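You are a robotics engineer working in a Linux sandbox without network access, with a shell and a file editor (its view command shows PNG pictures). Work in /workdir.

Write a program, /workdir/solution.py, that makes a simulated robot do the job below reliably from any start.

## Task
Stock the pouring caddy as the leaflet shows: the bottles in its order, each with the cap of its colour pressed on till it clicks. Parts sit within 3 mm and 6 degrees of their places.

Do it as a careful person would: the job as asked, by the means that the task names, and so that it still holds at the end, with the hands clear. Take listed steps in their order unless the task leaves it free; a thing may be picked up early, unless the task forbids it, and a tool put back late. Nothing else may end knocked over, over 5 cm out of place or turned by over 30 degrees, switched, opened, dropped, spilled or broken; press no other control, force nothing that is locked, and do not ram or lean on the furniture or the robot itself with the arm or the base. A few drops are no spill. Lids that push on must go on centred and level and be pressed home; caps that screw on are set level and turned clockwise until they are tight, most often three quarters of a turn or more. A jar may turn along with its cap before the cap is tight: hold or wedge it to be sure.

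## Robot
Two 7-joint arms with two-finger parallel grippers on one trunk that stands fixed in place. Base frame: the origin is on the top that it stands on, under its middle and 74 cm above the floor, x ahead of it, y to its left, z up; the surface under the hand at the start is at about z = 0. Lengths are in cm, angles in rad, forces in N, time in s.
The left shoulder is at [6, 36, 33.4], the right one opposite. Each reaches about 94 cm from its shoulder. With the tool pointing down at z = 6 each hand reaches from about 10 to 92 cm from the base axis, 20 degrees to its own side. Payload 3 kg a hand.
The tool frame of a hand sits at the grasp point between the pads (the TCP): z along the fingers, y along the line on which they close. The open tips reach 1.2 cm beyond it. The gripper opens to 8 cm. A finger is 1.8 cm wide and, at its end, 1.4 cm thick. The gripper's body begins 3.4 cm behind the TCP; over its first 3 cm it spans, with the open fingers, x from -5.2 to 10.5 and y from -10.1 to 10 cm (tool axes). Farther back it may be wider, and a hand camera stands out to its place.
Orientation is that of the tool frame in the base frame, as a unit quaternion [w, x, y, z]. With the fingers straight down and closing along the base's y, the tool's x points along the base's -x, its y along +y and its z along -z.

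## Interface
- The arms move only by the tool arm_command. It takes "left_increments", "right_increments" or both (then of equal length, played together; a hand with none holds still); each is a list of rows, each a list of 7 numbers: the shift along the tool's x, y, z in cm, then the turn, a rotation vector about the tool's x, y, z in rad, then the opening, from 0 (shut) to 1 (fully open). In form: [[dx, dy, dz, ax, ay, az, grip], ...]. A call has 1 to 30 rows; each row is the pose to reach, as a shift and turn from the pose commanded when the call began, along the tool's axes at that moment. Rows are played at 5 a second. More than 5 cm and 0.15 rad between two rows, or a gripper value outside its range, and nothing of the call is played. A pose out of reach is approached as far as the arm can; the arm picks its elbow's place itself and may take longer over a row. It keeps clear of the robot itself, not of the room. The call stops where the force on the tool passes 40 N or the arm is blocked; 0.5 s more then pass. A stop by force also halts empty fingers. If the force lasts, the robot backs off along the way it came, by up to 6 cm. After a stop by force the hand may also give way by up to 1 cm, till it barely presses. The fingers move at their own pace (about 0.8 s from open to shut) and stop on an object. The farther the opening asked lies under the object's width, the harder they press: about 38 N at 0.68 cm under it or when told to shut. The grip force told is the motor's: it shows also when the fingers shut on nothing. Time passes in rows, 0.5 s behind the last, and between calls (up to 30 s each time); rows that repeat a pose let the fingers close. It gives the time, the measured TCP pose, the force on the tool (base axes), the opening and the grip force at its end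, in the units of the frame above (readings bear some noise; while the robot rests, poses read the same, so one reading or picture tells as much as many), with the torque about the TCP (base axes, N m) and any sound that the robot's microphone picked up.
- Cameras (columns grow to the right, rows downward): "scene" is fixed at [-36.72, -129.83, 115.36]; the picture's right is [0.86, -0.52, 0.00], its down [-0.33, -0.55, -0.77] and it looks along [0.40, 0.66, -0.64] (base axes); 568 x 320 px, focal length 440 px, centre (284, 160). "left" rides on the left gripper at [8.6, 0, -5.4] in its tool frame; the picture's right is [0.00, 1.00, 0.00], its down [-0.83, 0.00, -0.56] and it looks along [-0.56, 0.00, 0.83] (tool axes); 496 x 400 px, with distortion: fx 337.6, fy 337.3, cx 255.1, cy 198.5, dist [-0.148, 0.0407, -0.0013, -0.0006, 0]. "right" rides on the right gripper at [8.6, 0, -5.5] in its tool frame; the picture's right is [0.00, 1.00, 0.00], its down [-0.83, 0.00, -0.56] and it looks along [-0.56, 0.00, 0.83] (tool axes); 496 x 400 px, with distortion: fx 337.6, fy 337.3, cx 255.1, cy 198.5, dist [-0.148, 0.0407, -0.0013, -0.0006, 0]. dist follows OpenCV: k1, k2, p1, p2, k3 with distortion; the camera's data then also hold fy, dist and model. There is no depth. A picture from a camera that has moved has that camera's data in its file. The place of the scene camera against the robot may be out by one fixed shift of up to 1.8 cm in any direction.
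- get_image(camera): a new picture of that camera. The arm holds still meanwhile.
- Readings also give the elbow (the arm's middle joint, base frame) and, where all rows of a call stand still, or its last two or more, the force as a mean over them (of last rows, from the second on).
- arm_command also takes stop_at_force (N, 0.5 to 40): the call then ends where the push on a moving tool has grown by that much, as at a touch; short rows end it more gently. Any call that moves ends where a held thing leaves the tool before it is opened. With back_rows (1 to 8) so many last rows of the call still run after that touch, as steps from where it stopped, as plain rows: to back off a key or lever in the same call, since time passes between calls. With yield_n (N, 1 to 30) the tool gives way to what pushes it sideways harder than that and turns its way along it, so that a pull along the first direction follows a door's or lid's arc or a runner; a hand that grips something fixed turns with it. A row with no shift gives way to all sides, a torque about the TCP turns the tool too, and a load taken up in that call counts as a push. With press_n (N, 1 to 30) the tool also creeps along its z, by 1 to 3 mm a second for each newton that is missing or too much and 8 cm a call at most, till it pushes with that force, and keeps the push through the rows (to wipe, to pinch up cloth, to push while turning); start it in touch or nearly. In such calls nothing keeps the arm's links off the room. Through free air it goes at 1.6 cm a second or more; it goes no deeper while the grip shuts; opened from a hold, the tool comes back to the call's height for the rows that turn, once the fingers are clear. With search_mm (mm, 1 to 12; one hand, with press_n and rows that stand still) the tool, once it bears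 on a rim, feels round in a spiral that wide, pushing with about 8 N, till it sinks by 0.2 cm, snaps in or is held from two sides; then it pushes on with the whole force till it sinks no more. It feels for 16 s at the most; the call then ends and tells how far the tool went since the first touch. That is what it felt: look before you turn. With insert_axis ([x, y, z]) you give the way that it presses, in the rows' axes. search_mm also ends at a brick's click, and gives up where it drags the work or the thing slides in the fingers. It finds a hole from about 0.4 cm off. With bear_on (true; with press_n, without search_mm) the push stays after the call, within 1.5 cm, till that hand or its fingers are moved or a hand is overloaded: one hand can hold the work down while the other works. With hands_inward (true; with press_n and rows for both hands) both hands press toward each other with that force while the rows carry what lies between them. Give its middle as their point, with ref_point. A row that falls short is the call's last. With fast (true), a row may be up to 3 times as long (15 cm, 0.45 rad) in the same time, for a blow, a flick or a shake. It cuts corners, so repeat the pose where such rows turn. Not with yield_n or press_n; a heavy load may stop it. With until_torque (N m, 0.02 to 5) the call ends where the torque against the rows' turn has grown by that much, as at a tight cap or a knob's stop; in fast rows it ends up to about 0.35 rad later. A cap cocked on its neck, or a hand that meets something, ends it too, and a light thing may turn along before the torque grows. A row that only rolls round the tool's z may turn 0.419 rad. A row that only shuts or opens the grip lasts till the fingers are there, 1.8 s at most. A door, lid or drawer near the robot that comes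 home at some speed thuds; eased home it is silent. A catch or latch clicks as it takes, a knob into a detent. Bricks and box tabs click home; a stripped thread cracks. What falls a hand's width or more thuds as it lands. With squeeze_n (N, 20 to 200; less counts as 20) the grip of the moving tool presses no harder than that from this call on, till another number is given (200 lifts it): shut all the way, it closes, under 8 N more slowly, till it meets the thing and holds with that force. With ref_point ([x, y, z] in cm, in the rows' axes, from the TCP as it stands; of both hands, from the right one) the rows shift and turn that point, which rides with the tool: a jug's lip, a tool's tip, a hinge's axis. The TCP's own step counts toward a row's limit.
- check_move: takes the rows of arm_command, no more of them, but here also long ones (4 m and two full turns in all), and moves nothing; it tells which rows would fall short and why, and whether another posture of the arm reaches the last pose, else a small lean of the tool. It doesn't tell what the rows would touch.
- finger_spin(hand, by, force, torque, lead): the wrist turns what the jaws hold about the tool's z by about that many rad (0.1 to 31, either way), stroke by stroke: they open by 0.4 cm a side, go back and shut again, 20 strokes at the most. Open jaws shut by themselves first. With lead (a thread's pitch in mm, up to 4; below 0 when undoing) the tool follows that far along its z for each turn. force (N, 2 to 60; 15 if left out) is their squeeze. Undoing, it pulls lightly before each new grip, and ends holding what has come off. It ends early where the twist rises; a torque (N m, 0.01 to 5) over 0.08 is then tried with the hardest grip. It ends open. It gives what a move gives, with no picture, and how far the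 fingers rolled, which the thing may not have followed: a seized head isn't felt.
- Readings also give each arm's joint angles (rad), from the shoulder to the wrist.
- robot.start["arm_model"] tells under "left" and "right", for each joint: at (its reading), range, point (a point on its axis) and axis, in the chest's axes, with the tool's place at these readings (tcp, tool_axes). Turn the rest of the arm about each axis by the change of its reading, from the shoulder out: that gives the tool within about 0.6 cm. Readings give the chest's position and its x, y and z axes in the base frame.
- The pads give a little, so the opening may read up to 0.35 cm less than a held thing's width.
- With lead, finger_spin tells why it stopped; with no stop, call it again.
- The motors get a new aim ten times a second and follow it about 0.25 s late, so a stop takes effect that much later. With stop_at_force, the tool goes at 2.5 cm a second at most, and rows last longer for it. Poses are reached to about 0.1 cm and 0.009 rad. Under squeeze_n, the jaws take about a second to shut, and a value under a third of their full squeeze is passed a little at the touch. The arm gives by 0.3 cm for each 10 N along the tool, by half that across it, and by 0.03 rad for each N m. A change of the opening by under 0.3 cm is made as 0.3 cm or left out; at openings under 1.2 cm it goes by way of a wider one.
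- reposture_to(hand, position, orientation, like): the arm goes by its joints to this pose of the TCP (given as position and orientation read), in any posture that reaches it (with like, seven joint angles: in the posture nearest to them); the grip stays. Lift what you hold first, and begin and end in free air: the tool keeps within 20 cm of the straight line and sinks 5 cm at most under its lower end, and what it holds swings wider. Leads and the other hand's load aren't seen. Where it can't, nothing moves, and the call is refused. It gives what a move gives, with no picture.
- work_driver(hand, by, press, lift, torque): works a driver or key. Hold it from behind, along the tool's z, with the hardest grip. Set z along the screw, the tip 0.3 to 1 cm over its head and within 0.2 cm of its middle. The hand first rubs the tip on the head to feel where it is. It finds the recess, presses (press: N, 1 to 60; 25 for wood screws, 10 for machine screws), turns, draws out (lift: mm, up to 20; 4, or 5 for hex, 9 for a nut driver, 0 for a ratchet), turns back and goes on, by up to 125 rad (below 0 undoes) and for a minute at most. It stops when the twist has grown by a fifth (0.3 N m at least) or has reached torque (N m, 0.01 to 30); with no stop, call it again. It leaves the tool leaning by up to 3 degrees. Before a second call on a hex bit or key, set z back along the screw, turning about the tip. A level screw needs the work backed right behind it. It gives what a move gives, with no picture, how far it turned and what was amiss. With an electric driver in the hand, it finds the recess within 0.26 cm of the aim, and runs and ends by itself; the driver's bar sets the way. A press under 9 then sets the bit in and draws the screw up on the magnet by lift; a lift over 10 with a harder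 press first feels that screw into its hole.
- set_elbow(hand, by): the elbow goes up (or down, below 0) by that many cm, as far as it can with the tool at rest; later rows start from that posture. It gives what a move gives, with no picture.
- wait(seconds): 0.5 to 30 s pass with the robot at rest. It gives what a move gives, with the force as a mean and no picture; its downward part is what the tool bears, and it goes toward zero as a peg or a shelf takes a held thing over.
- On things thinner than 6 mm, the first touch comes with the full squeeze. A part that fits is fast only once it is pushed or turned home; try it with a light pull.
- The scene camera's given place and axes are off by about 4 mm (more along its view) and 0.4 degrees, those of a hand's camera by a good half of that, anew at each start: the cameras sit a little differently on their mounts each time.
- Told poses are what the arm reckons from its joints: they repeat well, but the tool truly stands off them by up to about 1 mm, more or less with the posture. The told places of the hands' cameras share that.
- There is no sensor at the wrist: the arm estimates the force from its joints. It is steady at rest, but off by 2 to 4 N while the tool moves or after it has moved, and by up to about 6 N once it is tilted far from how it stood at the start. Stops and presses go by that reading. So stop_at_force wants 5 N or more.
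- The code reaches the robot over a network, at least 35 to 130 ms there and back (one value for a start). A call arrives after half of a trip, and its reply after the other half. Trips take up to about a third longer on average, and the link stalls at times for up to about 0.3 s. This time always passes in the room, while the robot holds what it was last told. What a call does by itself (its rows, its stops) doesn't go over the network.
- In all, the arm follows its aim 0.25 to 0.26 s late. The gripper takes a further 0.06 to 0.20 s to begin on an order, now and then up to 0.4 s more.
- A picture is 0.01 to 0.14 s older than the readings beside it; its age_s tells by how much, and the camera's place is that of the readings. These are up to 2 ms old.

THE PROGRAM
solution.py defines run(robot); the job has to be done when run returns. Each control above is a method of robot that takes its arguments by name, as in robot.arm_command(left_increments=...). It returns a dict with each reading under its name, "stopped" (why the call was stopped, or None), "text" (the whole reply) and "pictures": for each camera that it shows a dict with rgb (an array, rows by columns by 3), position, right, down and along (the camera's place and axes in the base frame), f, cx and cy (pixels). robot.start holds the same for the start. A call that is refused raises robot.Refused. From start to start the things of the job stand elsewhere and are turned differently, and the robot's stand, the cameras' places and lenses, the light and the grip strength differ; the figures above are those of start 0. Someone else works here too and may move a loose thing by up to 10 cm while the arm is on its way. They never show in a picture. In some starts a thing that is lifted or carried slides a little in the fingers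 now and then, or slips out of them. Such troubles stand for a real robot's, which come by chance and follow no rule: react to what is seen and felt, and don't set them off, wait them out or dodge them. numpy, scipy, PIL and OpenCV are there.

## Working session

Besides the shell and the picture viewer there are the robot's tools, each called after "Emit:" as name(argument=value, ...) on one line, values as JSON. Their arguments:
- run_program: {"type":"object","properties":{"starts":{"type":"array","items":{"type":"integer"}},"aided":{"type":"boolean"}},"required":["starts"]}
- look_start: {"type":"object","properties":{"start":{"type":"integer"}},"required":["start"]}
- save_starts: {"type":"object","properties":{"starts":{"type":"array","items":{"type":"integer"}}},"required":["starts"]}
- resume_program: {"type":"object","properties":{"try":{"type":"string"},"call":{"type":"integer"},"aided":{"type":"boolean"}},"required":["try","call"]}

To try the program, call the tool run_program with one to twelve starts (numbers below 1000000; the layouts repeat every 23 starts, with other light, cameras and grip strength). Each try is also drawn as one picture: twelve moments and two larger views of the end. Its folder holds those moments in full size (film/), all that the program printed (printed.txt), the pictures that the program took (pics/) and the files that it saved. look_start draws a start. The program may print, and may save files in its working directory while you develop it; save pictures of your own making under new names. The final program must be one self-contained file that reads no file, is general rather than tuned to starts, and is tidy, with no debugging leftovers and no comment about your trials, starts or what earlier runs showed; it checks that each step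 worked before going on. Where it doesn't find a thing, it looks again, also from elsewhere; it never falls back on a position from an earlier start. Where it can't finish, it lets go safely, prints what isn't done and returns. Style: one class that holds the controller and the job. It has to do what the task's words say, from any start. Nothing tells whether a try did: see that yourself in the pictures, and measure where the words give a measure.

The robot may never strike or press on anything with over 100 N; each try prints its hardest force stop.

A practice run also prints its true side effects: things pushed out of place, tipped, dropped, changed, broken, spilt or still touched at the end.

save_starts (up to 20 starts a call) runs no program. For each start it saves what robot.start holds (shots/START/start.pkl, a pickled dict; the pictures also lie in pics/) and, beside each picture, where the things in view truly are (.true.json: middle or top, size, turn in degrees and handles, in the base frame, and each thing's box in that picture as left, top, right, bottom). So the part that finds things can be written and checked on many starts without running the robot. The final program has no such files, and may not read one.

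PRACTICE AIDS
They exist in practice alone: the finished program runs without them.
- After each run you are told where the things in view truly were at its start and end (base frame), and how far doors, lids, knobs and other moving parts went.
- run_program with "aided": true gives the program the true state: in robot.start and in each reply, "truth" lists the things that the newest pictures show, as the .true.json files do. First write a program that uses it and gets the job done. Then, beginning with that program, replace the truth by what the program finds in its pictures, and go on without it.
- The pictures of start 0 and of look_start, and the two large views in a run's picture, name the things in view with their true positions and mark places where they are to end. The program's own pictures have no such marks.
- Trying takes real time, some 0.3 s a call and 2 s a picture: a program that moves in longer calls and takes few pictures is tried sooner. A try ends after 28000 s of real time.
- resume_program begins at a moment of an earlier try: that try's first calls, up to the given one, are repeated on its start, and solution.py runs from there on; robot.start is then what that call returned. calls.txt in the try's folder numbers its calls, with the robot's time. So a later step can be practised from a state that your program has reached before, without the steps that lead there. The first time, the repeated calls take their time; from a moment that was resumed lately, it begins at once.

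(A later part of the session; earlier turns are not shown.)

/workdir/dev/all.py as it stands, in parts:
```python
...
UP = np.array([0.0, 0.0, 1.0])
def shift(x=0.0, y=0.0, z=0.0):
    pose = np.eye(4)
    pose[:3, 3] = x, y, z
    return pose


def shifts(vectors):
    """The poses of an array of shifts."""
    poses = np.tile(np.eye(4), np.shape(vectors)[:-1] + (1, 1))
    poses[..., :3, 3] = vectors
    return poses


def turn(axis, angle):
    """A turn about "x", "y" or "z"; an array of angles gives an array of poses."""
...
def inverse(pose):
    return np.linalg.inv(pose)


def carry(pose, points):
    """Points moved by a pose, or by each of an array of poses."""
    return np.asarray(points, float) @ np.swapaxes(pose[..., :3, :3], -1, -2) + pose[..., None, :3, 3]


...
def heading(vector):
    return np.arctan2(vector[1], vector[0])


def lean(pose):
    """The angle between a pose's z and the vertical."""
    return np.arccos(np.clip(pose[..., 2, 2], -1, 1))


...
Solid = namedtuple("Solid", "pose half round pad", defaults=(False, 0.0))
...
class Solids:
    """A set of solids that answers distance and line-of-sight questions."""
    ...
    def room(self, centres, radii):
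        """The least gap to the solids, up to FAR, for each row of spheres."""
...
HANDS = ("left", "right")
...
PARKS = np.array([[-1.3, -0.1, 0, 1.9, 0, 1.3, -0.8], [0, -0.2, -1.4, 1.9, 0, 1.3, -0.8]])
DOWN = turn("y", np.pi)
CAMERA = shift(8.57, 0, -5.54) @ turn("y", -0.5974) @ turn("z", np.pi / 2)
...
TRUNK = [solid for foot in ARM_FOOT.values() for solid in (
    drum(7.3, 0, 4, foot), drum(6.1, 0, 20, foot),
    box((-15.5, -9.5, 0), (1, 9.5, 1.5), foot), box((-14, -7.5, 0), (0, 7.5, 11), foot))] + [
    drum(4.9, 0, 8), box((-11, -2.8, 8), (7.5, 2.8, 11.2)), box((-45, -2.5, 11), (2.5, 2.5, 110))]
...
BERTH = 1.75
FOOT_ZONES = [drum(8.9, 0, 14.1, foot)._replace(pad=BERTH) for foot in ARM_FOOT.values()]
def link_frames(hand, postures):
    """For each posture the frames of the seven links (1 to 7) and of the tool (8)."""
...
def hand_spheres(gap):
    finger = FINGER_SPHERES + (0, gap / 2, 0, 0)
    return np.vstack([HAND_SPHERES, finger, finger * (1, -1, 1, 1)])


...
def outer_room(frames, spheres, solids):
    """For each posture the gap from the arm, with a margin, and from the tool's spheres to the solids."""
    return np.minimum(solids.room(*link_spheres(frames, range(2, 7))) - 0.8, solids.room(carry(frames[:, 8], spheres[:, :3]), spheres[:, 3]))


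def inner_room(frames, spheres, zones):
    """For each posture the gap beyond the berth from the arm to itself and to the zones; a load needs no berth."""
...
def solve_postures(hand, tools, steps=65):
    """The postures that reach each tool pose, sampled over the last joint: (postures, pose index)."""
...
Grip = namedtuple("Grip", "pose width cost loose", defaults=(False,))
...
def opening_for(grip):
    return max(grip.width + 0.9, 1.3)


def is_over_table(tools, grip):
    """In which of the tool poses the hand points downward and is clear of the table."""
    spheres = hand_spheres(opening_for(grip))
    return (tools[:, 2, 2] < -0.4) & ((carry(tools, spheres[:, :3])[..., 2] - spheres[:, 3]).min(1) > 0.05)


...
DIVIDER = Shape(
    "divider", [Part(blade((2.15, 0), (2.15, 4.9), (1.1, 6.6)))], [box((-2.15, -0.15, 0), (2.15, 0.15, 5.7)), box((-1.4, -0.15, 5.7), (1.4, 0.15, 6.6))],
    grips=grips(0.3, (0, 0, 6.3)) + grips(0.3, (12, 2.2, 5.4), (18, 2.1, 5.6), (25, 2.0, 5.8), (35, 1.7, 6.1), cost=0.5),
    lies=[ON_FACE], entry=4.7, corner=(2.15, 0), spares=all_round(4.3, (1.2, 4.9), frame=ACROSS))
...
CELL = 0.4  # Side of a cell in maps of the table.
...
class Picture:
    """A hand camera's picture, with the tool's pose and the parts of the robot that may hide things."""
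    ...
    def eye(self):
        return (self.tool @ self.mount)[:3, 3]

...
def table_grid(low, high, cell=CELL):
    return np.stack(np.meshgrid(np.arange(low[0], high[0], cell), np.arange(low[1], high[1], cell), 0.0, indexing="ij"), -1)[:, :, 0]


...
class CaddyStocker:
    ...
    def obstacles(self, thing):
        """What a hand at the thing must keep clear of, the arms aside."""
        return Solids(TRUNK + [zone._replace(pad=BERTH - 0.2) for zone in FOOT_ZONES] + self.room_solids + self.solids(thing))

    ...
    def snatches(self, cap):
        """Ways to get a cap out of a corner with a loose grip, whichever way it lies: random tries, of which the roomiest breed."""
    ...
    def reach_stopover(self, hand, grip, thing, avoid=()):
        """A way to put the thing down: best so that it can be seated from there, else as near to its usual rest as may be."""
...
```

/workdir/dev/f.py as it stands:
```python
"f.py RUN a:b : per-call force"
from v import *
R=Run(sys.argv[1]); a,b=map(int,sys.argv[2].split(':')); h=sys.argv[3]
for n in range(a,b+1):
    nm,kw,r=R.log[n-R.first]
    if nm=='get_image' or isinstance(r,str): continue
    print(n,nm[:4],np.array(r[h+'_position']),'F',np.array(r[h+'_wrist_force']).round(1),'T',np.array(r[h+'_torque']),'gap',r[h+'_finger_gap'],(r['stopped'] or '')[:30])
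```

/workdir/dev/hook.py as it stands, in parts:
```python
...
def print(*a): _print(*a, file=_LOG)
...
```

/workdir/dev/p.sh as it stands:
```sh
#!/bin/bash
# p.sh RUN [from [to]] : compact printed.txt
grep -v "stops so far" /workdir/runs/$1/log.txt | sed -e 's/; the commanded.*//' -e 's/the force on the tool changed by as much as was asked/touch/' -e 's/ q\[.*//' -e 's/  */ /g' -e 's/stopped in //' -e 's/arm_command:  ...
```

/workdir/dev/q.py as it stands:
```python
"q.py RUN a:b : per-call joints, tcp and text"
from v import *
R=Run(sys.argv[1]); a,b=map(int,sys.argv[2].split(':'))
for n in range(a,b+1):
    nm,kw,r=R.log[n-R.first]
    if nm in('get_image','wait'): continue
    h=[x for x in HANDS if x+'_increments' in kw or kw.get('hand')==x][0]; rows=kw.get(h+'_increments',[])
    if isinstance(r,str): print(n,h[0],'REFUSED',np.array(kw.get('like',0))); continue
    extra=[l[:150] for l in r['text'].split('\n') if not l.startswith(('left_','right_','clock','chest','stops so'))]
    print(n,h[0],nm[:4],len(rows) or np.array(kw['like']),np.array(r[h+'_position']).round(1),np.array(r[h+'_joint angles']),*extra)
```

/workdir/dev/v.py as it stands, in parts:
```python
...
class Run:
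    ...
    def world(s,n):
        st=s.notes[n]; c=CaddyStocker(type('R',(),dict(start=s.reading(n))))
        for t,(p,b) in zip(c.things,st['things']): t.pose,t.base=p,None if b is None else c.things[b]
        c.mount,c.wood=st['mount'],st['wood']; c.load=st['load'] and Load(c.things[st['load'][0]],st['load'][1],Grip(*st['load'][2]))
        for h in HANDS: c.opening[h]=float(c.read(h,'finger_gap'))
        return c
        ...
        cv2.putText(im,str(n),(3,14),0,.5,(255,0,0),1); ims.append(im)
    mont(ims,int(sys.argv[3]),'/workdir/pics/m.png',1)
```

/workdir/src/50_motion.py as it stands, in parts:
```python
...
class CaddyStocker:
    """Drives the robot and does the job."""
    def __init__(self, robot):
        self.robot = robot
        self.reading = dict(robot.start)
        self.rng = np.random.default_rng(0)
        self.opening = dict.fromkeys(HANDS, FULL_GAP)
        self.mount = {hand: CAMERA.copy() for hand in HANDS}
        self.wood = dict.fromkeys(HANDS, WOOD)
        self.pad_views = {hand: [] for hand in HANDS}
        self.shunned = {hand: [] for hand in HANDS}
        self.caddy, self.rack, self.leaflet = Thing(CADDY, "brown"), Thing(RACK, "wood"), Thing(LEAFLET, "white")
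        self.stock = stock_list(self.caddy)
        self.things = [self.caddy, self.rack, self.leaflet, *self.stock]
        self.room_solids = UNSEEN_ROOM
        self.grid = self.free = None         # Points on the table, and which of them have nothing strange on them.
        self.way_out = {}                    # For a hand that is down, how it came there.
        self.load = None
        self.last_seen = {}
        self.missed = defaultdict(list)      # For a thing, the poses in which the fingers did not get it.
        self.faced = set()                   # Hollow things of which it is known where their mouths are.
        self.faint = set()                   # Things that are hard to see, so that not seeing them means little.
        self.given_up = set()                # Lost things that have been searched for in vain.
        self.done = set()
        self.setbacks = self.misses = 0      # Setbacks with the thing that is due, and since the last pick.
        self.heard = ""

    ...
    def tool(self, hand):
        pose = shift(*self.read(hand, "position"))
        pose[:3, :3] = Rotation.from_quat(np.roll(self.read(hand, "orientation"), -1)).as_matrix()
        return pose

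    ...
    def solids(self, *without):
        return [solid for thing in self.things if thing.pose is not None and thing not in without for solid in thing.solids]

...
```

```bash
cd /workdir/dev && export OMP_NUM_THREADS=1 OPENBLAS_NUM_THREADS=1 && cat > st.py <<'E'
"restore(RUN, n): controller as it was at the last step start <= n"
from v import *
import time
_runs={}
def restore(run,n):
    R=_runs.get(run) or _runs.setdefault(run,Run(run)); n=max(k for k in R.states if k<=n); st=R.states[n]
    c=CaddyStocker(type('R',(),dict(start=st['reading']))); T=c.things
    for t,(pose,base) in zip(T,st['things']): t.pose,t.base=pose,None if base is None else T[base]
    c.mount,c.wood,c.opening=st['mount'],st['wood'],dict(st['opening'])
    c.done,c.last_seen={T[i] for i in st['done']},{T[i]:v for i,v in st['last_seen'].items()}
    c.room_solids=[Solid(*s) for s in st['room']]; c.grid=table_grid(st['grid'][0],st['grid'][1]+CELL/2)
    c.free=np.unpackbits(st['free'])[:c.grid[...,0].size].reshape(c.grid.shape[:2]).astype(bool)
    c.pad_views={h:[Picture({**st['data'],'rgb':np.zeros((400,496,3),np.uint8)},'left',np.eye(4),CAMERA,[])]*5 for h in HANDS}
    return c
def show(r): return r and f"{r.hand} lean {np.degrees(lean(r.pose@r.grip.pose@DOWN)):.0f} w{r.grip.width} cost {r.cost:.1f} q{r.posture}"
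def topview(c,path='/workdir/pics/m.png',S=7,marks=()):
    lo=c.grid[0,0,:2]; hi=c.grid[-1,-1,:2]; g=table_grid(lo,hi,1/S*2)
    im=cv2.resize(np.uint8(c.free*60+120),g.shape[1::-1],interpolation=0)[...,None].repeat(3,2)
    for z,col in ((0.8,(230,200,120)),(4.5,(200,120,60)),(8,(200,40,40)),(20,(60,0,90))):
        r=Solids(c.solids()+c.room_solids+TRUNK).room((g+z*UP).reshape(-1,1,3),np.zeros(1)).reshape(g.shape[:2]); im[r<0]=col
    for m in marks: cv2.circle(im,tuple(np.int32((np.array(m[:2])-lo)[::-1]*S/2)),7,(0,255,0),1)
    im=cv2.resize(im[::-1,::-1],None,fx=1.6,fy=1.6); cv2.imwrite(path,im[...,::-1]); return im
E
cat > t55.py <<'E'
from st import *
c=restore('018_start0',408); t=c.stock[7]; print(t,t.middle,np.degrees(heading(t.pose[:3,2])))
for k in range(4):
    t0=time.time(); S=c.snatches(t); print([show(s) for s in S],time.time()-t0)
    for s in S: print(show(c.reach_stopover(s.hand,s.grip,t)))
topview(c,marks=[t.middle])
E
python3 t55.py
```

```text
red cap [ 17.55 -36.44   0.85] 73.01318325727681
[] 0.9291212558746338
[] 0.7302756309509277
[] 0.7263846397399902
[] 0.883378267288208
```

View /workdir/pics/m.png

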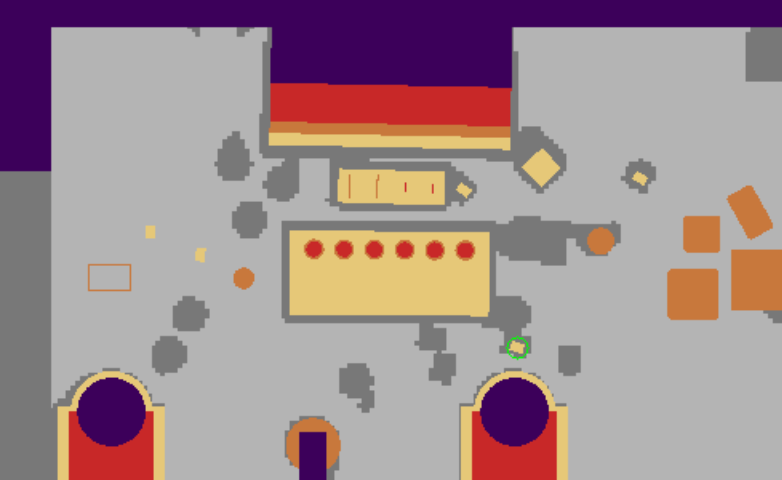

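```bash
cd /workdir/dev && export OMP_NUM_THREADS=1 OPENBLAS_NUM_THREADS=1 && grep -h "pick.* red cap \[ *17" ../runs/0{08,09,14}_start0/log.txt | cut -c1-170 | uniq | head -4; cat > t56.py <<'E'
from st import *
c=restore('018_start0',408); cap=c.stock[7]; rng=c.rng
low, high = np.array([(0, -1.2, -0.9, 0.5), (2 * np.pi, 1.2, 0.9, 0.85)])
grip = Grip(shift(z=1.8) @ DOWN, 2.8, 5, True)
spheres, scene = hand_spheres(opening_for(grip)), c.obstacles(cap)
tries=rng.uniform(low,high,(40000,4)); yaws,tilts,offsets,heights=tries.T
tools = shift(*cap.middle) @ turn("z", yaws) @ shifts(np.c_[offsets, 0 * offsets, heights]) @ turn("y", tilts) @ DOWN
gaps=np.concatenate([scene.room(carry(T, spheres[:, :3]), spheres[:, 3]) - 9 * ~is_over_table(T, grip) for T in np.array_split(tools,20)])
ok=np.flatnonzero(gaps>0.05); print(len(ok),gaps.max()); print(np.percentile(tries[ok],[0,25,50,75,100],axis=0))
for hand in HANDS:
    q,idx=solve_postures(hand,tools[ok[:400]],41); print(hand,len(q))
    if len(q):
        for park in PARKS:
            sc=c.scene(hand,park,0,cap); fr=link_frames(hand,q)
            o,i=outer_room(fr,spheres[:7],sc[0]),inner_room(fr,spheres[:7],sc[1]); print(' outer',(o>0).sum(),'inner',(i>0).sum(),'both',((o>0)&(i>0)).sum(),np.minimum(o,2*i).max())
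E
python3 t56.py
```

```text
  [370] pick red cap [ 17.63 -36.69   0.85] left lean 0 w2.8 cost 13.9 q[ 0.92  0.97  0.55  1.16 -0.5   1.14 -1.41] cpu 1.6
  [382] pick red cap [ 17.65 -36.57   0.85] left lean 1 w2.8 cost 14.3 q[ 0.93  0.96  0.53  1.17 -0.49  1.13 -1.55] cpu 1.6
  [391] pick red cap [ 17.74 -36.54   0.85] left lean 1 w2.8 cost 14.0 q[ 0.99  0.93  0.42  1.18 -0.39  1.11 -1.4 ] cpu 1.7
  [394] pick red cap [ 17.69 -36.56   0.85] left lean 0 w2.8 cost 14.3 q[ 0.97  0.94  0.46  1.17 -0.41  1.11 -1.82] cpu 1.7
0 -0.18165037185502864grep: ../runs/008_start0/log.txt: No such file or directory
grep: ../runs/009_start0/log.txt: No such file or directory
Traceback (most recent call last):
  File "/workdir/dev/t56.py", line 9, in <module>
    ok=np.flatnonzero(gaps>0.05); print(len(ok),gaps.max()); print(np.percentile(tries[ok],[0,25,50,75,100],axis=0))
                                                                   ~~~~~~~~~~~~~^^^^^^^^^^^^^^^^^^^^^^^^^^^^^^^^^^^
IndexError: index -1 is out of bounds for axis 0 with size 0
```

```bash
cd /workdir/dev && export OMP_NUM_THREADS=1 OPENBLAS_NUM_THREADS=1; sed -n 60,158p ../src/10_geometry.py; cat > t56.py <<'E'
from st import *
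c=restore('018_start0',408); cap=c.stock[7]; rng=c.rng
low, high = np.array([(0, -1.2, -0.9, 0.5), (2 * np.pi, 1.2, 0.9, 0.85)])
grip = Grip(shift(z=1.8) @ DOWN, 2.8, 5, True)
spheres = hand_spheres(opening_for(grip))
tries=rng.uniform(low,high,(20000,4)); yaws,tilts,offsets,heights=tries.T
tools = shift(*cap.middle) @ turn("z", yaws) @ shifts(np.c_[offsets, 0 * offsets, heights]) @ turn("y", tilts) @ DOWN
G={}
for k,S in dict(zone=[z._replace(pad=BERTH-0.2) for z in FOOT_ZONES],trunk=TRUNK,room=c.room_solids,things=c.solids(cap)).items():
    G[k]=np.concatenate([Solids(S).room(carry(T, spheres[:, :3]), spheres[:, 3]) - 9 * ~is_over_table(T, grip) for T in np.array_split(tools,20)]); print(k,G[k].max(),(G[k]>0).sum())
b=np.argsort(-np.min(list(G.values()),axis=0))[:5]; print(tries[b],{k:v[b] for k,v in G.items()})
E
python3 t56.py
```

```text
    return np.linalg.inv(pose)


def carry(pose, points):
    """Points moved by a pose, or by each of an array of poses."""
    return np.asarray(points, float) @ np.swapaxes(pose[..., :3, :3], -1, -2) + pose[..., None, :3, 3]


def norm(vectors):
    return np.linalg.norm(vectors, axis=-1)


def unit(vectors):
    return vectors / np.maximum(norm(vectors), 1e-9)[..., None]


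def around(count):
    return np.arange(count) * 2 * np.pi / count


def heading(vector):
    return np.arctan2(vector[1], vector[0])


def lean(pose):
    """The angle between a pose's z and the vertical."""
    return np.arccos(np.clip(pose[..., 2, 2], -1, 1))


# A box, or a cylinder about its z, grown all round by pad.
Solid = namedtuple("Solid", "pose half round pad", defaults=(False, 0.0))


def box(low, high, pose=np.eye(4)):
    low, high = np.array(low, float), np.array(high, float)
    return Solid(pose @ shift(*(low + high) / 2), (high - low) / 2)


def drum(radius, low, high, pose=np.eye(4)):
    return box((-radius, -radius, low), (radius, radius, high), pose)._replace(round=True)


def floor_at(level):
    return box((-200, -200, -50), (200, 200, level))


def balls(spheres):
    return [Solid(shift(*sphere[:3]), np.zeros(3), False, sphere[3]) for sphere in spheres]


def sphere_gap(centres, radii, others, other_radii):
    """For each row the least gap between two sets of spheres."""
    squares = (centres ** 2).sum(2)[:, :, None] + (others ** 2).sum(2)[:, None] - 2 * centres @ np.swapaxes(others, 1, 2)
    return (np.sqrt(np.abs(squares)) - radii[:, None] - other_radii).min((1, 2), initial=Solids.FAR)


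class Solids:
    """A set of solids that answers distance and line-of-sight questions."""
    FAR = 5.0

    def __init__(self, solids):
        poses, self.half, self.round, self.pad = (np.array(column) for column in zip(*solids))
        self.axes, self.middle = poses[:, :3, :3], poses[:, :3, 3]
        self.bound = norm(self.half) + self.pad

    def room(self, centres, radii):
        """The least gap to the solids, up to FAR, for each row of spheres."""
        points = centres.reshape(-1, 3)
        radii = np.broadcast_to(radii, centres.shape[:-1]).ravel()
        apart = (points ** 2).sum(1)[:, None] + (self.middle ** 2).sum(1) - 2 * points @ self.middle.T
        i, j = np.nonzero(apart < (radii[:, None] + self.bound + self.FAR) ** 2)
        local = np.abs(np.einsum("nab,na->nb", self.axes[j], points[i] - self.middle[j]))
        out = local - self.half[j]
        is_round = self.round[j]
        out[is_round, 0] = norm(local[is_round, :2]) - self.half[j[is_round], 0]
        out[is_round, 1] = -99.0
        gaps = norm(np.maximum(out, 0)) + np.minimum(out.max(1), 0) - self.pad[j] - radii[i]
        least = np.full(len(centres), self.FAR)
        np.minimum.at(least, i // centres.shape[1], gaps)
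        return least

    def hide(self, eye, points, grow=0.0):
        """Which points the solids hide from the eye."""
        rays = points - eye
        to_middle = self.middle - eye
        along = np.clip(rays @ to_middle.T / (rays ** 2).sum(1)[:, None], 0, 1)
        miss = (to_middle ** 2).sum(1) - 2 * along * (rays @ to_middle.T) + along ** 2 * (rays ** 2).sum(1)[:, None]
        i, j = np.nonzero(miss < (self.bound + grow) ** 2)
        start = np.einsum("nab,na->nb", self.axes[j], -to_middle[j])
        way = np.einsum("nab,na->nb", self.axes[j], rays[i]) + 1e-9
        half = self.half[j] + (self.pad[j] + grow)[:, None]
        ends = np.sort([(-half - start) / way, (half - start) / way], axis=0)
        enter, leave = np.maximum(ends[0].max(1), 0), np.minimum(ends[1].min(1), 1)
        nearest = np.clip(-(start * way)[:, :2].sum(1) / (way[:, :2] ** 2).sum(1), enter, leave)
        off_axis = norm(start[:, :2] + nearest[:, None] * way[:, :2])
        hit = (enter < leave) & (~self.round[j] | (off_axis < half[:, 0]))
        return np.bincount(i[hit], minlength=len(points)) > 0


zone -0.18165037185502864 0
trunk 3.768126669892951 2592
room 5.0 12177
things 5.0 11159
[[ 3.2  -0.57 -0.73  0.73]
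 [ 3.34 -0.56 -0.61  0.77]
 [ 3.14 -0.5  -0.75  0.54]
 [ 3.08 -0.51 -0.59  0.67]
 [ 2.94 -0.48 -0.87  0.65]] {'zone': array([-0.18, -0.5 , -0.58, -0.62, -0.66]), 'trunk': array([3.75, 3.31, 3.77, 3.73, 3.69]), 'room': array([5., 5., 5., 5., 5.]), 'things': array([1.31, 0.57, 1.3 , 1.04, 0.68])}
```

```bash
cd /workdir/dev && export OMP_NUM_THREADS=1 OPENBLAS_NUM_THREADS=1 && python3 f.py 018_start0 618:626 right; grep -h -A8 "pick .*cap .* w2.8" ../runs/01[4678]_*/log.txt | grep -E "pick|aim|cap: " | awk '/pick/{if(s)print s; s=($0~/w2.8/)?$0:""; sub(/q\[.*/,"",s); next} s&&!(s~/=>/){s=s" => "substr($0,1,70)} END{print s}' | sed 's/  */ /g' | cut -c1-150
```

```text
619 arm_ [ 46.2  -27.22   3.99] F [-1.4 -2.1 -0.5] T [ 0.24 -0.22 -0.19] gap 3.72 
620 wait [ 46.19 -27.22   3.95] F [-0.8 -1.7 -1. ] T [ 0.19 -0.18 -0.17] gap 3.72 
622 arm_ [ 45.82 -26.89   1.36] F [-1.  -1.1 -0.9] T [ 0.26 -0.22 -0.13] gap 3.72 
623 arm_ [ 45.81 -26.89   1.37] F [-0.8 -1.2 -0.5] T [ 0.26 -0.23 -0.12] gap 2.57 
624 arm_ [ 46.05 -27.29  11.28] F [-1.2  0.1 -1.5] T [ 0.28 -0.19 -0.13] gap 0.0 stopped in row 10 (right hand)
625 arm_ [ 46.07 -27.34  15.48] F [-1.4 -0.8 -2. ] T [ 0.22 -0.21 -0.15] gap 0.0 
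626 arm_ [ 46.06 -27.34  15.46] F [-1.5 -0.7 -2. ] T [ 0.22 -0.22 -0.16] gap 1.3 
 [246] pick green cap [ 19.07 -21.61 0.85] right lean 6 w2.8 cost 8.3 => green cap: the left arm cannot get out of the way
 [249] pick green cap [ 19.07 -21.59 0.85] right lean 7 w2.8 cost 8.2 => [275] aim [0.45 0.45] gap 2.42 dgrip [0. 0. 0.] [ 0. -0. -0.] dhost 
 [370] pick red cap [ 17.63 -36.69 0.85] left lean 0 w2.8 cost 13.9 => red cap: the right arm cannot get out of the way
 [382] pick red cap [ 17.65 -36.57 0.85] left lean 1 w2.8 cost 14.3 => red cap: the right arm cannot get out of the way
 [391] pick red cap [ 17.74 -36.54 0.85] left lean 1 w2.8 cost 14.0 => red cap: the right arm cannot get out of the way
 [394] pick red cap [ 17.69 -36.56 0.85] left lean 0 w2.8 cost 14.3 
 [451] pick purple cap [ 13.72 -23.34 0.85] right lean 15 w2.8 cost 8.9 => purple cap: the purple cap is not in the fingers
 [488] pick purple cap [ 13.67 -23.33 0.85] right lean 18 w2.8 cost 8.6 => purple cap: the left arm cannot get out of the way
 [491] pick purple cap [ 13.64 -23.3 0.85] right lean 22 w2.8 cost 8.8 => purple cap: the left arm cannot get out of the way
 [494] pick purple cap [ 13.65 -23.34 0.85] right lean 16 w2.8 cost 8.6 => purple cap: the left arm cannot get out of the way
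 [497] pick purple cap [ 13.68 -23.3 0.85] right lean 15 w2.8 cost 8.7 => purple cap: the left arm cannot get out of the way
 [502] pick purple cap [ 13.89 -23.3 0.85] right lean 16 w2.8 cost 8.8 => purple cap: the purple cap is not in the fingers
 [536] pick purple cap [ 13.8 -23.27 0.85] right lean 13 w2.8 cost 8.7 => purple cap: the purple cap is not in the fingers
 [572] pick purple cap [ 13.79 -23.32 0.85] right lean 13 w2.8 cost 9.0 => purple cap: the right arm has not reached its posture
 [589] pick orange cap [ 45.48 -26.94 0.85] right lean 2 w2.8 cost 7.7 => [603] aim [0.36 0.37] gap 2.64 dgrip [-0. 0. 0.] [0. 0. 0.] dhost 
 [200] pick green cap [ 54.25 -30.83 0.85] left lean 29 w2.8 cost 6.4 => [215] aim [0.02 0.19] gap 1.59 dgrip [0. 0. 0.] [-0. 0. -0.] dhost 
 [415] pick orange cap [ 47.93 -14.49 0.85] right lean 15 w2.8 cost 6.1 => [428] aim [0.04 0.06] gap 1.59 dgrip [0. 0. 0.] [ 0. 0. -0.] dhost 
 [567] pick orange cap [60.91 -8.96 0.85] right lean 47 w2.8 cost 6.5 
 [340] pick green cap [ 19.01 -42.85 0.85] right lean 41 w2.8 cost 8.2 => green cap: stopped in row 5 (right hand): the force on the tool change
 [366] pick green cap [ 18.94 -42.87 0.85] right lean 37 w2.8 cost 8.3 => [387] aim [0.53 0.66] gap 2.58 dgrip [-0. 0. 0.] [-0. -0. 0.] dho
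 [432] pick red cap [14.98 -3.65 0.85] right lean 2 w2.8 cost 6.4 => [446] aim [0.56 0.6 ] gap 2.70 dgrip [0. 0. 0.] [ 0. 0. -0.] dhost 
 [564] pick blue cap [ 30.75 -43.52 0.85] right lean 12 w2.8 cost 7.1 => [582] aim [0.8 0.82] gap 2.49 dgrip [ 0. 0. -0.] [-0. 0. 0.] dho
 [194] pick green cap [34.03 15.35 0.85] left lean 36 w2.8 cost 6.9 => [210] aim [0.51 0.53] gap 1.56 dgrip [0. 0. 0.] [-0. 0. -0.] dhost 
 [594] pick purple cap [15.96 23.81 0.85] left lean 20 w2.8 cost 9.9 => purple cap: the right arm cannot get out of the way
 [597] pick purple cap [16.08 23.92 0.85] left lean 23 w2.8 cost 10.3 => purple cap: the purple cap is not in the fingers
 [636] pick purple cap [16.04 23.72 0.85] left lean 22 w2.8 cost 10.2 => purple cap: the purple cap is not in the fingers
 [685] pick purple cap [15.98 23.76 0.85] left lean 22 w2.8 cost 10.3 => purple cap: the purple cap is not in the fingers
 [732] pick purple cap [16.05 23.74 0.85] left lean 30 w2.8 cost 10.0 => purple cap: the arm strays from its way
 [756] pick purple cap [16.12 23.79 0.85] left lean 18 w2.8 cost 9.6 => purple cap: the purple cap is not in the fingers
 [795] pick purple cap [16.04 23.86 0.85] left lean 21 w2.8 cost 10.2 => purple cap: the left arm has not reached its posture
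 [819] pick purple cap [16.09 23.92 0.85] left lean 19 w2.8 cost 10.3 => purple cap: the left arm has not reached its posture
 [894] pick orange cap [27.06 -7.63 0.85] right lean 45 w2.8 cost 6.4 => [910] aim [0.17 0.29] gap 1.56 dgrip [ 0. -0. 0.] [ 0. 0. -0.] dho
 [231] pick green cap [47.26 -7.9 0.85] left lean 12 w2.8 cost 5.9 => green cap: the green cap is no longer where it was
 [392] pick purple cap [32.57 -1.57 0.85] right lean 1 w2.8 cost 6.1 => [406] aim [0.07 0.16] gap 1.60 dgrip [ 0. -0. -0.] [-0. 0. -0.] dho
 [482] pick blue cap [14.73 24.3 0.85] left lean 19 w2.8 cost 8.8 => blue cap: no free way for the left arm
 [493] pick blue cap [14.68 24.32 0.85] left lean 19 w2.8 cost 8.9 => blue cap: the right arm cannot get out of the way
 [496] pick blue cap [14.69 24.3 0.85] left lean 18 w2.8 cost 9.0 => blue cap: the right arm cannot get out of the way
 [499] pick blue cap [14.71 24.3 0.85] left lean 19 w2.8 cost 8.9 => blue cap: the blue cap is not in the fingers
 [540] pick blue cap [14.64 24.32 0.85] left lean 20 w2.8 cost 8.8 => blue cap: the right arm cannot get out of the way
 [546] pick blue cap [14.7 24.27 0.85] left lean 17 w2.8 cost 8.7 => blue cap: the right arm cannot get out of the way
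 [549] pick blue cap [14.67 24.23 0.85] left lean 19 w2.8 cost 8.8 => blue cap: the right arm cannot get out of the way
 [552] pick blue cap [14.73 24.21 0.85] left lean 17 w2.8 cost 8.6 => blue cap: the right arm cannot get out of the way
 [298] pick red cap [38.14 1.71 0.85] left lean 8 w2.8 cost 6.1 => [313] aim [0.02 0.07] gap 1.59 dgrip [ 0. 0. -0.] [-0. -0. 0.] dho
 [447] pick yellow cap [ 38.65 -16.72 0.85] left lean 9 w2.8 cost 6.1 => [462] aim [0.44 0.5 ] gap 2.57 dgrip [-0. -0. -0.] [ 0. -0. -0.] dho
 [242] pick green cap [ 54.5 -15.39 0.85] left lean 19 w2.8 cost 6.2 => [256] aim [0.57 0.73] gap 2.66 dgrip [0. 0. 0.] [ 0. 0. -0.] dhost 
 [466] pick purple cap [ 29.79 -23.66 0.85] left lean 17 w2.8 cost 6.6 => [482] aim [0.66 0.78] gap 2.66 dgrip [0. 0. 0.] [-0. 0. -0.] dhost 
 [499] pick yellow cap [ 13.38 -11.28 0.85] left lean 11 w2.8 cost 7.1 => [514] aim [0.03 0.2 ] gap 2.41 dgrip [0. 0. 0.] [ 0. -0. 0.] dhost 
 [611] pick orange cap [9.74 9.28 0.85] left lean 27 w2.8 cost 7.8 => orange cap: stopped in row 5 (left hand): the force on the tool passed
 [630] pick orange cap [9.8 9.37 0.85] left lean 34 w2.8 cost 7.2 => orange cap: stopped in row 5 (left hand): the force on the tool passed
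 [651] pick orange cap [9.76 9.36 0.85] left lean 38 w2.8 cost 7.5 => orange cap: stopped in row 4 (left hand): the force on the tool change
 [674] pick orange cap [9.8 9.37 0.85] left lean 4 w2.8 cost 7.9 => orange cap: the arm strays from its way
 [684] pick orange cap [9.91 9.41 0.85] left lean 12 w2.8 cost 7.1 => [702] aim [0.37 0.39] gap 1.62 dgrip [0. 0. 0.] [ 0. -0. 0.] dhost 
 [742] pick blue cap [9.97 4.45 0.85] right lean 49 w2.8 cost 8.2 => [763] aim [0.59 0.74] gap 2.52 dgrip [0. 0. 0.] [-0. -0. 0.] dhost 
 [268] pick red cap [ 43.85 -10.05 0.85] left lean 13 w2.8 cost 5.9 => [285] aim [0.52 0.55] gap 2.39 dgrip [-0. 0. -0.] [-0. 0. -0.] dho
 [373] pick red cap [16.71 18.25 0.85] left lean 26 w2.8 cost 7.5 => red cap: stopped in row 4 (left hand): the force on the tool changed b
 [392] pick red cap [16.62 18.36 0.85] left lean 14 w2.8 cost 7.2 => red cap: the red cap is not in the fingers
 [427] pick red cap [16.73 18.15 0.85] left lean 33 w2.8 cost 7.1 => red cap: stopped in row 5 (left hand): the force on the tool changed b
 [455] pick red cap [16.7 18.12 0.85] left lean 39 w2.8 cost 7.3 => red cap: stopped in row 5 (left hand): the force on the tool changed b
 [479] pick red cap [16.58 18.34 0.85] left lean 32 w2.8 cost 7.1 => red cap: stopped in row 5 (left hand): the force on the tool changed b
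 [505] pick red cap [16.62 18.2 0.85] left lean 34 w2.8 cost 7.4 => red cap: stopped in row 4 (left hand): the force on the tool changed b
 [525] pick red cap [16.71 18.36 0.85] left lean 34 w2.8 cost 6.9 => [540] aim [0.02 0.15] gap 2.40 dgrip [0. 0. 0.] [-0. -0. -0.] dhost 
 [580] pick yellow cap [27.18 28.6 0.85] left lean 42 w2.8 cost 7.3 => [595] aim [0.5 0.57] gap 2.40 dgrip [0. 0. 0.] [-0. -0. 0.] dhost 
 [283] pick purple cap [20.35 2.49 0.85] left lean 20 w2.8 cost 7.5 
 [493] pick green cap [ 54.25 -30.69 0.85] right lean 12 w2.8 cost 6.5 => green cap: the green cap is not in the fingers
 [836] pick orange cap [ 47.91 -14.41 0.85] right lean 11 w2.8 cost 6.7 => [849] aim [0.15 0.2 ] gap 1.59 dgrip [0. 0. 0.] [ 0. -0. 0.] dhost 
 [567] pick purple cap [ 33.42 -43.28 0.85] right lean 27 w2.8 cost 7.5 => [581] aim [0.49 0.54] gap 1.57 dgrip [0. 0. 0.] [ 0. -0. 0.] dhost 
 [678] pick blue cap [ 27.02 -36.49 0.85] left lean 26 w2.8 cost 9.6 => blue cap: the blue cap is not in the fingers
 [283] pick green cap [ 24.37 -23.6 0.85] left lean 25 w2.8 cost 7.5 => [297] aim [0.01 0.18] gap 2.40 dgrip [-0. 0. 0.] [-0. 0. -0.] dho
 [339] pick red cap [ 37.67 -27.3 0.85] left lean 13 w2.8 cost 6.5 => [353] aim [0.5 0.52] gap 2.40 dgrip [0. 0. 0.] [0. 0. 0.] dhost Non
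 [421] pick purple cap [ 24.67 -38.28 0.85] right lean 52 w2.8 cost 8.3 => [438] aim [0.69 0.78] gap 2.62 dgrip [-0. 0. -0.] [-0. -0. -0.] dho
 [418] pick red cap [ 30.43 -16.09 0.85] left lean 2 w2.8 cost 7.8 => [443] aim [0.3 0.41] gap 2.41 dgrip [-0. -0. 0.] [-0. 0. -0.] dho
 [483] pick red cap [31.72 51.33 0.85] left lean 30 w2.8 cost 7.5 => [496] aim [0.28 0.54] gap 1.52 dgrip [ 0. -0. 0.] [-0. 0. 0.] dho
 [535] pick yellow cap [45.67 -6.65 0.85] left lean 3 w2.8 cost 7.5 => yellow cap: the yellow cap is not in the fingers
 [566] pick yellow cap [ 42.98 -14.21 0.85] left lean 1 w2.8 cost 8.2 => yellow cap: there is no place for the yellow cap
 [598] pick purple cap [ 45.54 -16.67 0.85] left lean 11 w2.8 cost 6.9 => [612] aim [0.52 0.53] gap 2.41 dgrip [0. 0. 0.] [-0. -0. 0.] dhost 
 [708] pick blue cap [41.55 -7.16 0.85] left lean 30 w2.8 cost 8.1 => [722] aim [0.18 0.2 ] gap 1.63 dgrip [ 0. 0. -0.] [-0. 0. -0.] dho
 [582] pick red cap [38.16 1.71 0.85] left lean 21 w2.8 cost 7.5 => red cap: the red cap is not in the fingers
 [608] pick red cap [36.11 1.33 0.85] left lean 7 w2.8 cost 6.8 => [626] aim [0.54 0.56] gap 2.40 dgrip [0. 0. 0.] [-0. 0. 0.] dhost 
 [667] pick yellow cap [ 38.6 -16.7 0.85] left lean 2 w2.8 cost 7.0 => [685] aim [0.53 0.72] gap 2.59 dgrip [-0. 0. 0.] [-0. -0. -0.] dho
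 [372] pick green cap [ 54.4 -15.54 0.85] left lean 10 w2.8 cost 6.8 => green cap: the arm strays from its way
 [590] pick purple cap [ 29.63 -23.64 0.85] left lean 17 w2.8 cost 8.0 => purple cap: stopped in row 4 (left hand): the force on the tool passed
 [604] pick purple cap [ 29.75 -23.55 0.85] left lean 15 w2.8 cost 6.8 => [622] aim [0.7 0.75] gap 2.66 dgrip [ 0. 0. -0.] [ 0. -0. 0.] dho
 [693] pick orange cap [17.53 5.26 0.85] left lean 2 w2.8 cost 7.5 => [706] aim [0.65 0.67] gap 2.39 dgrip [0. 0. 0.] [-0. 0. -0.] dhost 
 [222] pick green cap [ 19.05 -21.63 0.85] left lean 7 w2.8 cost 11.2 => green cap: the green cap is no longer where it was
 [243] pick green cap [ 9.9 -19.36 0.85] right lean 42 w2.8 cost 8.9 => [264] aim [0.64 0.67] gap 2.42 dgrip [-0. -0. 0.] [0. 0. 0.] dhost 
 [332] pick yellow cap [ 15.3 -46.18 0.85] right lean 53 w2.8 cost 8.4 => [347] aim [0.03 0.07] gap 1.58 dgrip [ 0. -0. 0.] [0. 0. 0.] dhost 
 [355] pick purple cap [ 13.53 -23.14 0.85] right lean 18 w2.8 cost 14.5 => [378] aim [0.81 0.83] gap 2.42 dgrip [-0. 0. 0.] [-0. 0. 0.] dho
 [613] pick orange cap [ 45.64 -26.78 0.85] right lean 6 w2.8 cost 8.6 => orange cap: the orange cap is not in the fingers
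 [1209] pick orange cap [ 39.59 -31.01 0.85] right lean 43 w2.8 cost 13.4 => orange cap: the left arm cannot get out of the way
 [1248] pick orange cap [ 39.59 -31.01 0.85] left lean 19 w2.8 cost 8.9 => [1265] aim [0.19 0.2 ] gap 1.55 dgrip [ 0. -0. 0.] [-0. 0. 0.] dh
 [322] pick yellow cap [14.67 25.36 0.85] right lean 28 w2.8 cost 15.1 => [338] aim [0.41 0.48] gap 2.53 dgrip [-0. -0. 0.] [-0. -0. -0.] dho
 [410] pick orange cap [60.97 -8.95 0.85] right lean 16 w2.8 cost 6.7 => [424] aim [0.3 0.45] gap 2.39 dgrip [-0. -0. 0.] [-0. 0. 0.] dho
 [901] pick orange cap [39.15 1.71 0.85] right lean 35 w2.8 cost 8.0 => [913] aim [0.38 0.4 ] gap 1.56 dgrip [ 0. -0. 0.] [ 0. -0. 0.] dho
 [253] pick green cap [36.5 8.36 4.05] left lean 42 w2.8 cost 9.9 => green cap: stopped in row 3 (left hand): the force on the tool changed
 [268] pick green cap [36.37 7.85 4.05] left lean 51 w2.8 cost 10.1 => green cap: the green cap is not in the fingers
 [339] pick red cap [14.94 -3.7 0.85] left lean 14 w2.8 cost 7.1 => [352] aim [0.76 0.79] gap 2.70 dgrip [0. 0. 0.] [ 0. 0. -0.] dhost 
 [389] pick yellow cap [ 40.53 -40.1 0.85] right lean 5 w2.8 cost 7.7 => yellow cap: the yellow cap is no longer where it was
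 [413] pick yellow cap [ 41.1 -34.66 0.85] right lean 15 w2.8 cost 7.2 => [426] aim [0.22 0.32] gap 2.43 dgrip [ 0. 0. -0.] [-0. -0. 0.] dho
 [472] pick purple cap [ 4.64 -11.31 0.85] left lean 11 w2.8 cost 9.2 => [486] aim [0.63 0.68] gap 2.40 dgrip [0. 0. 0.] [ 0. -0. -0.] dhost 
 [522] pick orange cap [ 45.41 -33.75 0.85] left lean 17 w2.8 cost 6.5 => [536] aim [0.09 0.22] gap 1.62 dgrip [0. 0. 0.] [-0. -0. -0.] dhost 
 [580] pick blue cap [ 30.75 -43.56 0.85] right lean 27 w2.8 cost 7.2 => [593] aim [0.15 0.38] gap 1.59 dgrip [0. 0. 0.] [0. 0. 0.] dhost Non
 [293] pick red cap [ 21.7 -45.08 0.85] right lean 45 w2.8 cost 11.2 => red cap: the red cap is no longer where it was
 [492] pick blue cap [ 42.99 -29.58 0.85] left lean 12 w2.8 cost 7.2 => [506] aim [0.8 0.86] gap 2.40 dgrip [0. 0. 0.] [-0. 0. 0.] dhost 
 [243] pick red cap [ 8.72 -4.44 0.85] right lean 42 w2.8 cost 8.5 => [262] aim [0.27 0.4 ] gap 1.57 dgrip [ 0. 0. -0.] [ 0. -0. 0.] dho
 [327] pick yellow cap [49.36 8.79 0.85] left lean 5 w2.8 cost 8.9 => [347] aim [0.04 0.1 ] gap 1.50 dgrip [0. 0. 0.] [-0. -0. -0.] dhost 
 [203] pick green cap [34.22 15.5 0.85] left lean 46 w2.8 cost 7.3 => [220] aim [0.56 0.75] gap 1.61 dgrip [-0. 0. 0.] [ 0. -0. 0.] dho
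 [259] pick red cap [15.43 57.11 0.85] left lean 44 w2.8 cost 8.4 => [278] aim [0.04 0.28] gap 2.39 dgrip [-0. 0. 0.] [0. 0. 0.] dhost 
 [335] pick red cap [51.19 53.33 0.85] left lean 1 w2.8 cost 10.0 => [348] aim [0.08 0.18] gap 1.56 dgrip [0. 0. 0.] [-0. -0. -0.] dhost 
 [272] pick red cap [ 9.08 23.96 0.85] left lean 53 w2.8 cost 11.8 => [296] aim [0.05 0.06] gap 1.60 dgrip [ 0. -0. 0.] [0. 0. 0.] dhost 
 [410] pick orange cap [51.1 53.35 0.85] left lean 11 w2.8 cost 8.2 => [424] aim [0.63 0.68] gap 2.49 dgrip [-0. 0. 0.] [-0. 0. -0.] dho
 [281] pick red cap [43.94 22.73 0.85] right lean 29 w2.8 cost 6.5 => [294] aim [0.47 0.5 ] gap 1.55 dgrip [-0. 0. 0.] [ 0. 0. -0.] dho
 [390] pick purple cap [16.06 23.73 0.85] right lean 10 w2.8 cost 14.3 => purple cap: the purple cap is not in the fingers
 [426] pick purple cap [23.42 16.38 0.85] right lean 1 w2.8 cost 7.2 => [438] aim [0.45 0.56] gap 2.40 dgrip [-0. 0. 0.] [-0. -0. -0.] dho
 [314] pick green cap [47.23 -7.88 0.85] left lean 10 w2.8 cost 6.6 => [328] aim [0.59 0.65] gap 2.39 dgrip [0. 0. 0.] [ 0. -0. -0.] dhost 
 [455] pick yellow cap [ 52.44 -14.45 0.85] left lean 23 w2.8 cost 6.8 => [470] aim [0.63 0.68] gap 2.39 dgrip [-0. -0. 0.] [-0. -0. -0.] dho
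 [509] pick purple cap [32.64 -1.6 0.85] left lean 6 w2.8 cost 6.5 => [522] aim [0.17 0.21] gap 1.60 dgrip [-0. 0. 0.] [ 0. 0. -0.] dho
 [591] pick blue cap [14.67 24.24 0.85] right lean 23 w2.8 cost 13.7 => [604] aim [0.18 0.32] gap 1.63 dgrip [-0. -0. -0.] [ 0. -0. -0.] dho
 [315] pick yellow cap [ 13.27 -11.41 0.85] left lean 6 w2.8 cost 7.7 => yellow cap: the yellow cap is no longer where it was
 [365] pick yellow cap [ 17.85 -13.77 0.85] right lean 31 w2.8 cost 8.3 => [383] aim [0.54 0.62] gap 2.38 dgrip [ 0. 0. -0.] [-0. 0. -0.] dho
 [472] pick orange cap [9.81 9.35 0.85] right lean 8 w2.8 cost 7.7 => [487] aim [0.6 0.67] gap 2.56 dgrip [ 0. -0. 0.] [0. 0. 0.] dhost 
 [529] pick blue cap [9.95 4.48 0.85] left lean 47 w2.8 cost 8.1 => [553] aim [0.07 0.19] gap 1.58 dgrip [0. 0. 0.] [-0. 0. 0.] dhost 
 [320] pick red cap [ 43.61 -10.16 0.85] left lean 0 w2.8 cost 6.7 => [334] aim [0.44 0.58] gap 2.41 dgrip [0. 0. 0.] [-0. 0. -0.] dhost 
 [244] pick green cap [40.07 34.21 0.85] right lean 8 w2.8 cost 7.3 => [258] aim [0.71 0.73] gap 2.53 dgrip [-0. 0. -0.] [-0. 0. 0.] dho
 [310] pick red cap [16.69 18.2 0.85] right lean 39 w2.8 cost 8.5 => [323] aim [0.71 0.76] gap 2.40 dgrip [0. 0. 0.] [-0. 0. 0.] dhost 
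 [376] pick yellow cap [27.27 28.64 0.85] left lean 42 w2.8 cost 7.4 => [396] aim [0.29 0.32] gap 2.40 dgrip [ 0. 0. -0.] [-0. 0. -0.] dho
```

```bash
cd /workdir/dev && cat > b.sh <<'E'
#!/bin/bash
# b.sh RUN a b : brief log
W=${W:-135} /workdir/dev/p.sh $1 $2 $3 | grep -v "${X:-resight\|settle\|^==\|edge at\|TEXT\|neither\|release}" | sed 's/^ \[[0-9]*\] no pick/no pick/' | awk '!/^no pick/ || !s[$0]++' | uniq
E
chmod +x b.sh; ./b.sh 018_start4 680 800
```

```text
 [689] put seat [28.07 36.96 4.4 ] cost 7.9
 [690] REFUSED reposture_to it found no way there; nothing moved
 [696] STOP row 3 (right hand): the held thing left the tool
 [696] HEARD thud
teal divider: row 3 (right hand): the held thing left the tool
 [713] locate teal divider [0.02 0.69] [36.9 48.47 0.15] lean 90 level True base None teal divider err [-0. -0.03 -0.05] tilt 90 cpu 6
 [713] pick teal divider [36.9 48.47 0.15] left lean 15 w4.3 cost 5.9
 [720] STOP row 9 (left hand): the force on the tool passed its limit at 40 N (the readings are from after the stop)
 [722] STOP row 2 (left hand): the held thing left the tool
teal divider: the teal divider is not in the fingers
 [737] locate teal divider [0.01 0.75] [36.88 48.32 0.15] lean 90 level True base None teal divider err [-0.02 0.02 -0.05] tilt 90 cpu 
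 [737] pick teal divider [36.88 48.32 0.15] left lean 15 w4.3 cost 7.2
 [752] STOP row 9 (left hand): touch
 [754] STOP row 2 (left hand): the held thing left the tool
teal divider: the teal divider is not in the fingers
 [769] locate teal divider [0.01 0.72] [36.86 48.24 0.15] lean 90 level True base None teal divider err [0.06 0.04 -0.05] tilt 90 cpu 6
 [769] pick teal divider [36.86 48.24 0.15] left lean 15 w4.3 cost 6.5
 [778] STOP row 2 (left hand): the held thing left the tool
teal divider: the teal divider is not in the fingers
 [794] locate teal divider [0.01 0.74] [36.77 48.08 0.15] lean 90 level True base None teal divider err [-0.03 -0.02 -0.05] tilt 90 cpu
 [794] pick teal divider [36.77 48.08 0.15] left lean 15 w4.3 cost 9.3
```

```bash
cd /workdir/dev && export OMP_NUM_THREADS=1 OPENBLAS_NUM_THREADS=1 && python3 f.py 018_start4 717:722 left;  python3 f.py 018_start4 774:778 left; python3 q.py 018_start4 720:720 | cut -c1-150; python3 - <<'E'
from v import *
R=Run('018_start4')
for n in (719,776):
    n=max(k for k in R.shots if k<=n); c=R.world(n); t=[t for t in c.stock if t.shape is DIVIDER and t.base is None][0]
    T=c.tool('left'); print(n,(inverse(t.pose)@T)[:3].round(2).tolist(), 'roll',np.degrees(T[2,1]))
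E
python3 v.py 018_start4 716,719,776 3 0.8 draw
```

```text
717 arm_ [36.7  51.46  6.71] F [-0.1 -0.1  2.8] T [0.2  0.06 0.04] gap 5.21 
718 wait [36.69 51.45  6.73] F [-0.1 -0.1  2.8] T [0.19 0.06 0.04] gap 5.21 
720 arm_ [36.81 50.04  1.47] F [-1.1  1.4  2.3] T [-0.15 -0.17  0.05] gap 5.21 stopped in row 9 (left hand): 
721 arm_ [36.8  50.04  1.46] F [-1.   1.3  2.3] T [-0.14 -0.16  0.03] gap 4.18 
722 arm_ [36.79 50.41  3.13] F [-1.1 -0.6  2.8] T [-0.01 -0.27 -0.16] gap 0.49 stopped in row 2 (left hand): 
774 wait [36.69 51.3   6.69] F [-1.9 -0.1  3.2] T [ 0.1  -0.2  -0.13] gap 5.17 
776 arm_ [36.76 49.73  1.45] F [-1.4  0.7  6.9] T [-0.12 -0.19  0.24] gap 5.17 
777 arm_ [36.83 49.74  1.44] F [-1.4 -0.3  6.7] T [-0.01 -0.26  0.13] gap 4.18 
778 arm_ [36.73 50.26  3.25] F [-0.7  1.   2.3] T [-0.04 -0.21  0.01] gap 0.0 stopped in row 2 (left hand): 
720 l arm_ 9 [36.8 50.   1.5] [-0.7   0.32  0.28  2.74  0.69  0.24 -2.64] left joints allow a turn about the tool's z of: [2.269, -5.061] stopped in r
719 [[0.0, 1.0, 0.0, -0.07], [0.26, -0.0, 0.96, -6.58], [0.96, -0.0, -0.26, 6.29]] roll 0.1908989857257848
775 [[-0.0, 1.0, -0.0, -0.07], [0.26, 0.0, 0.97, -6.54], [0.97, 0.0, -0.26, 6.37]] roll -0.14146696273764234
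```

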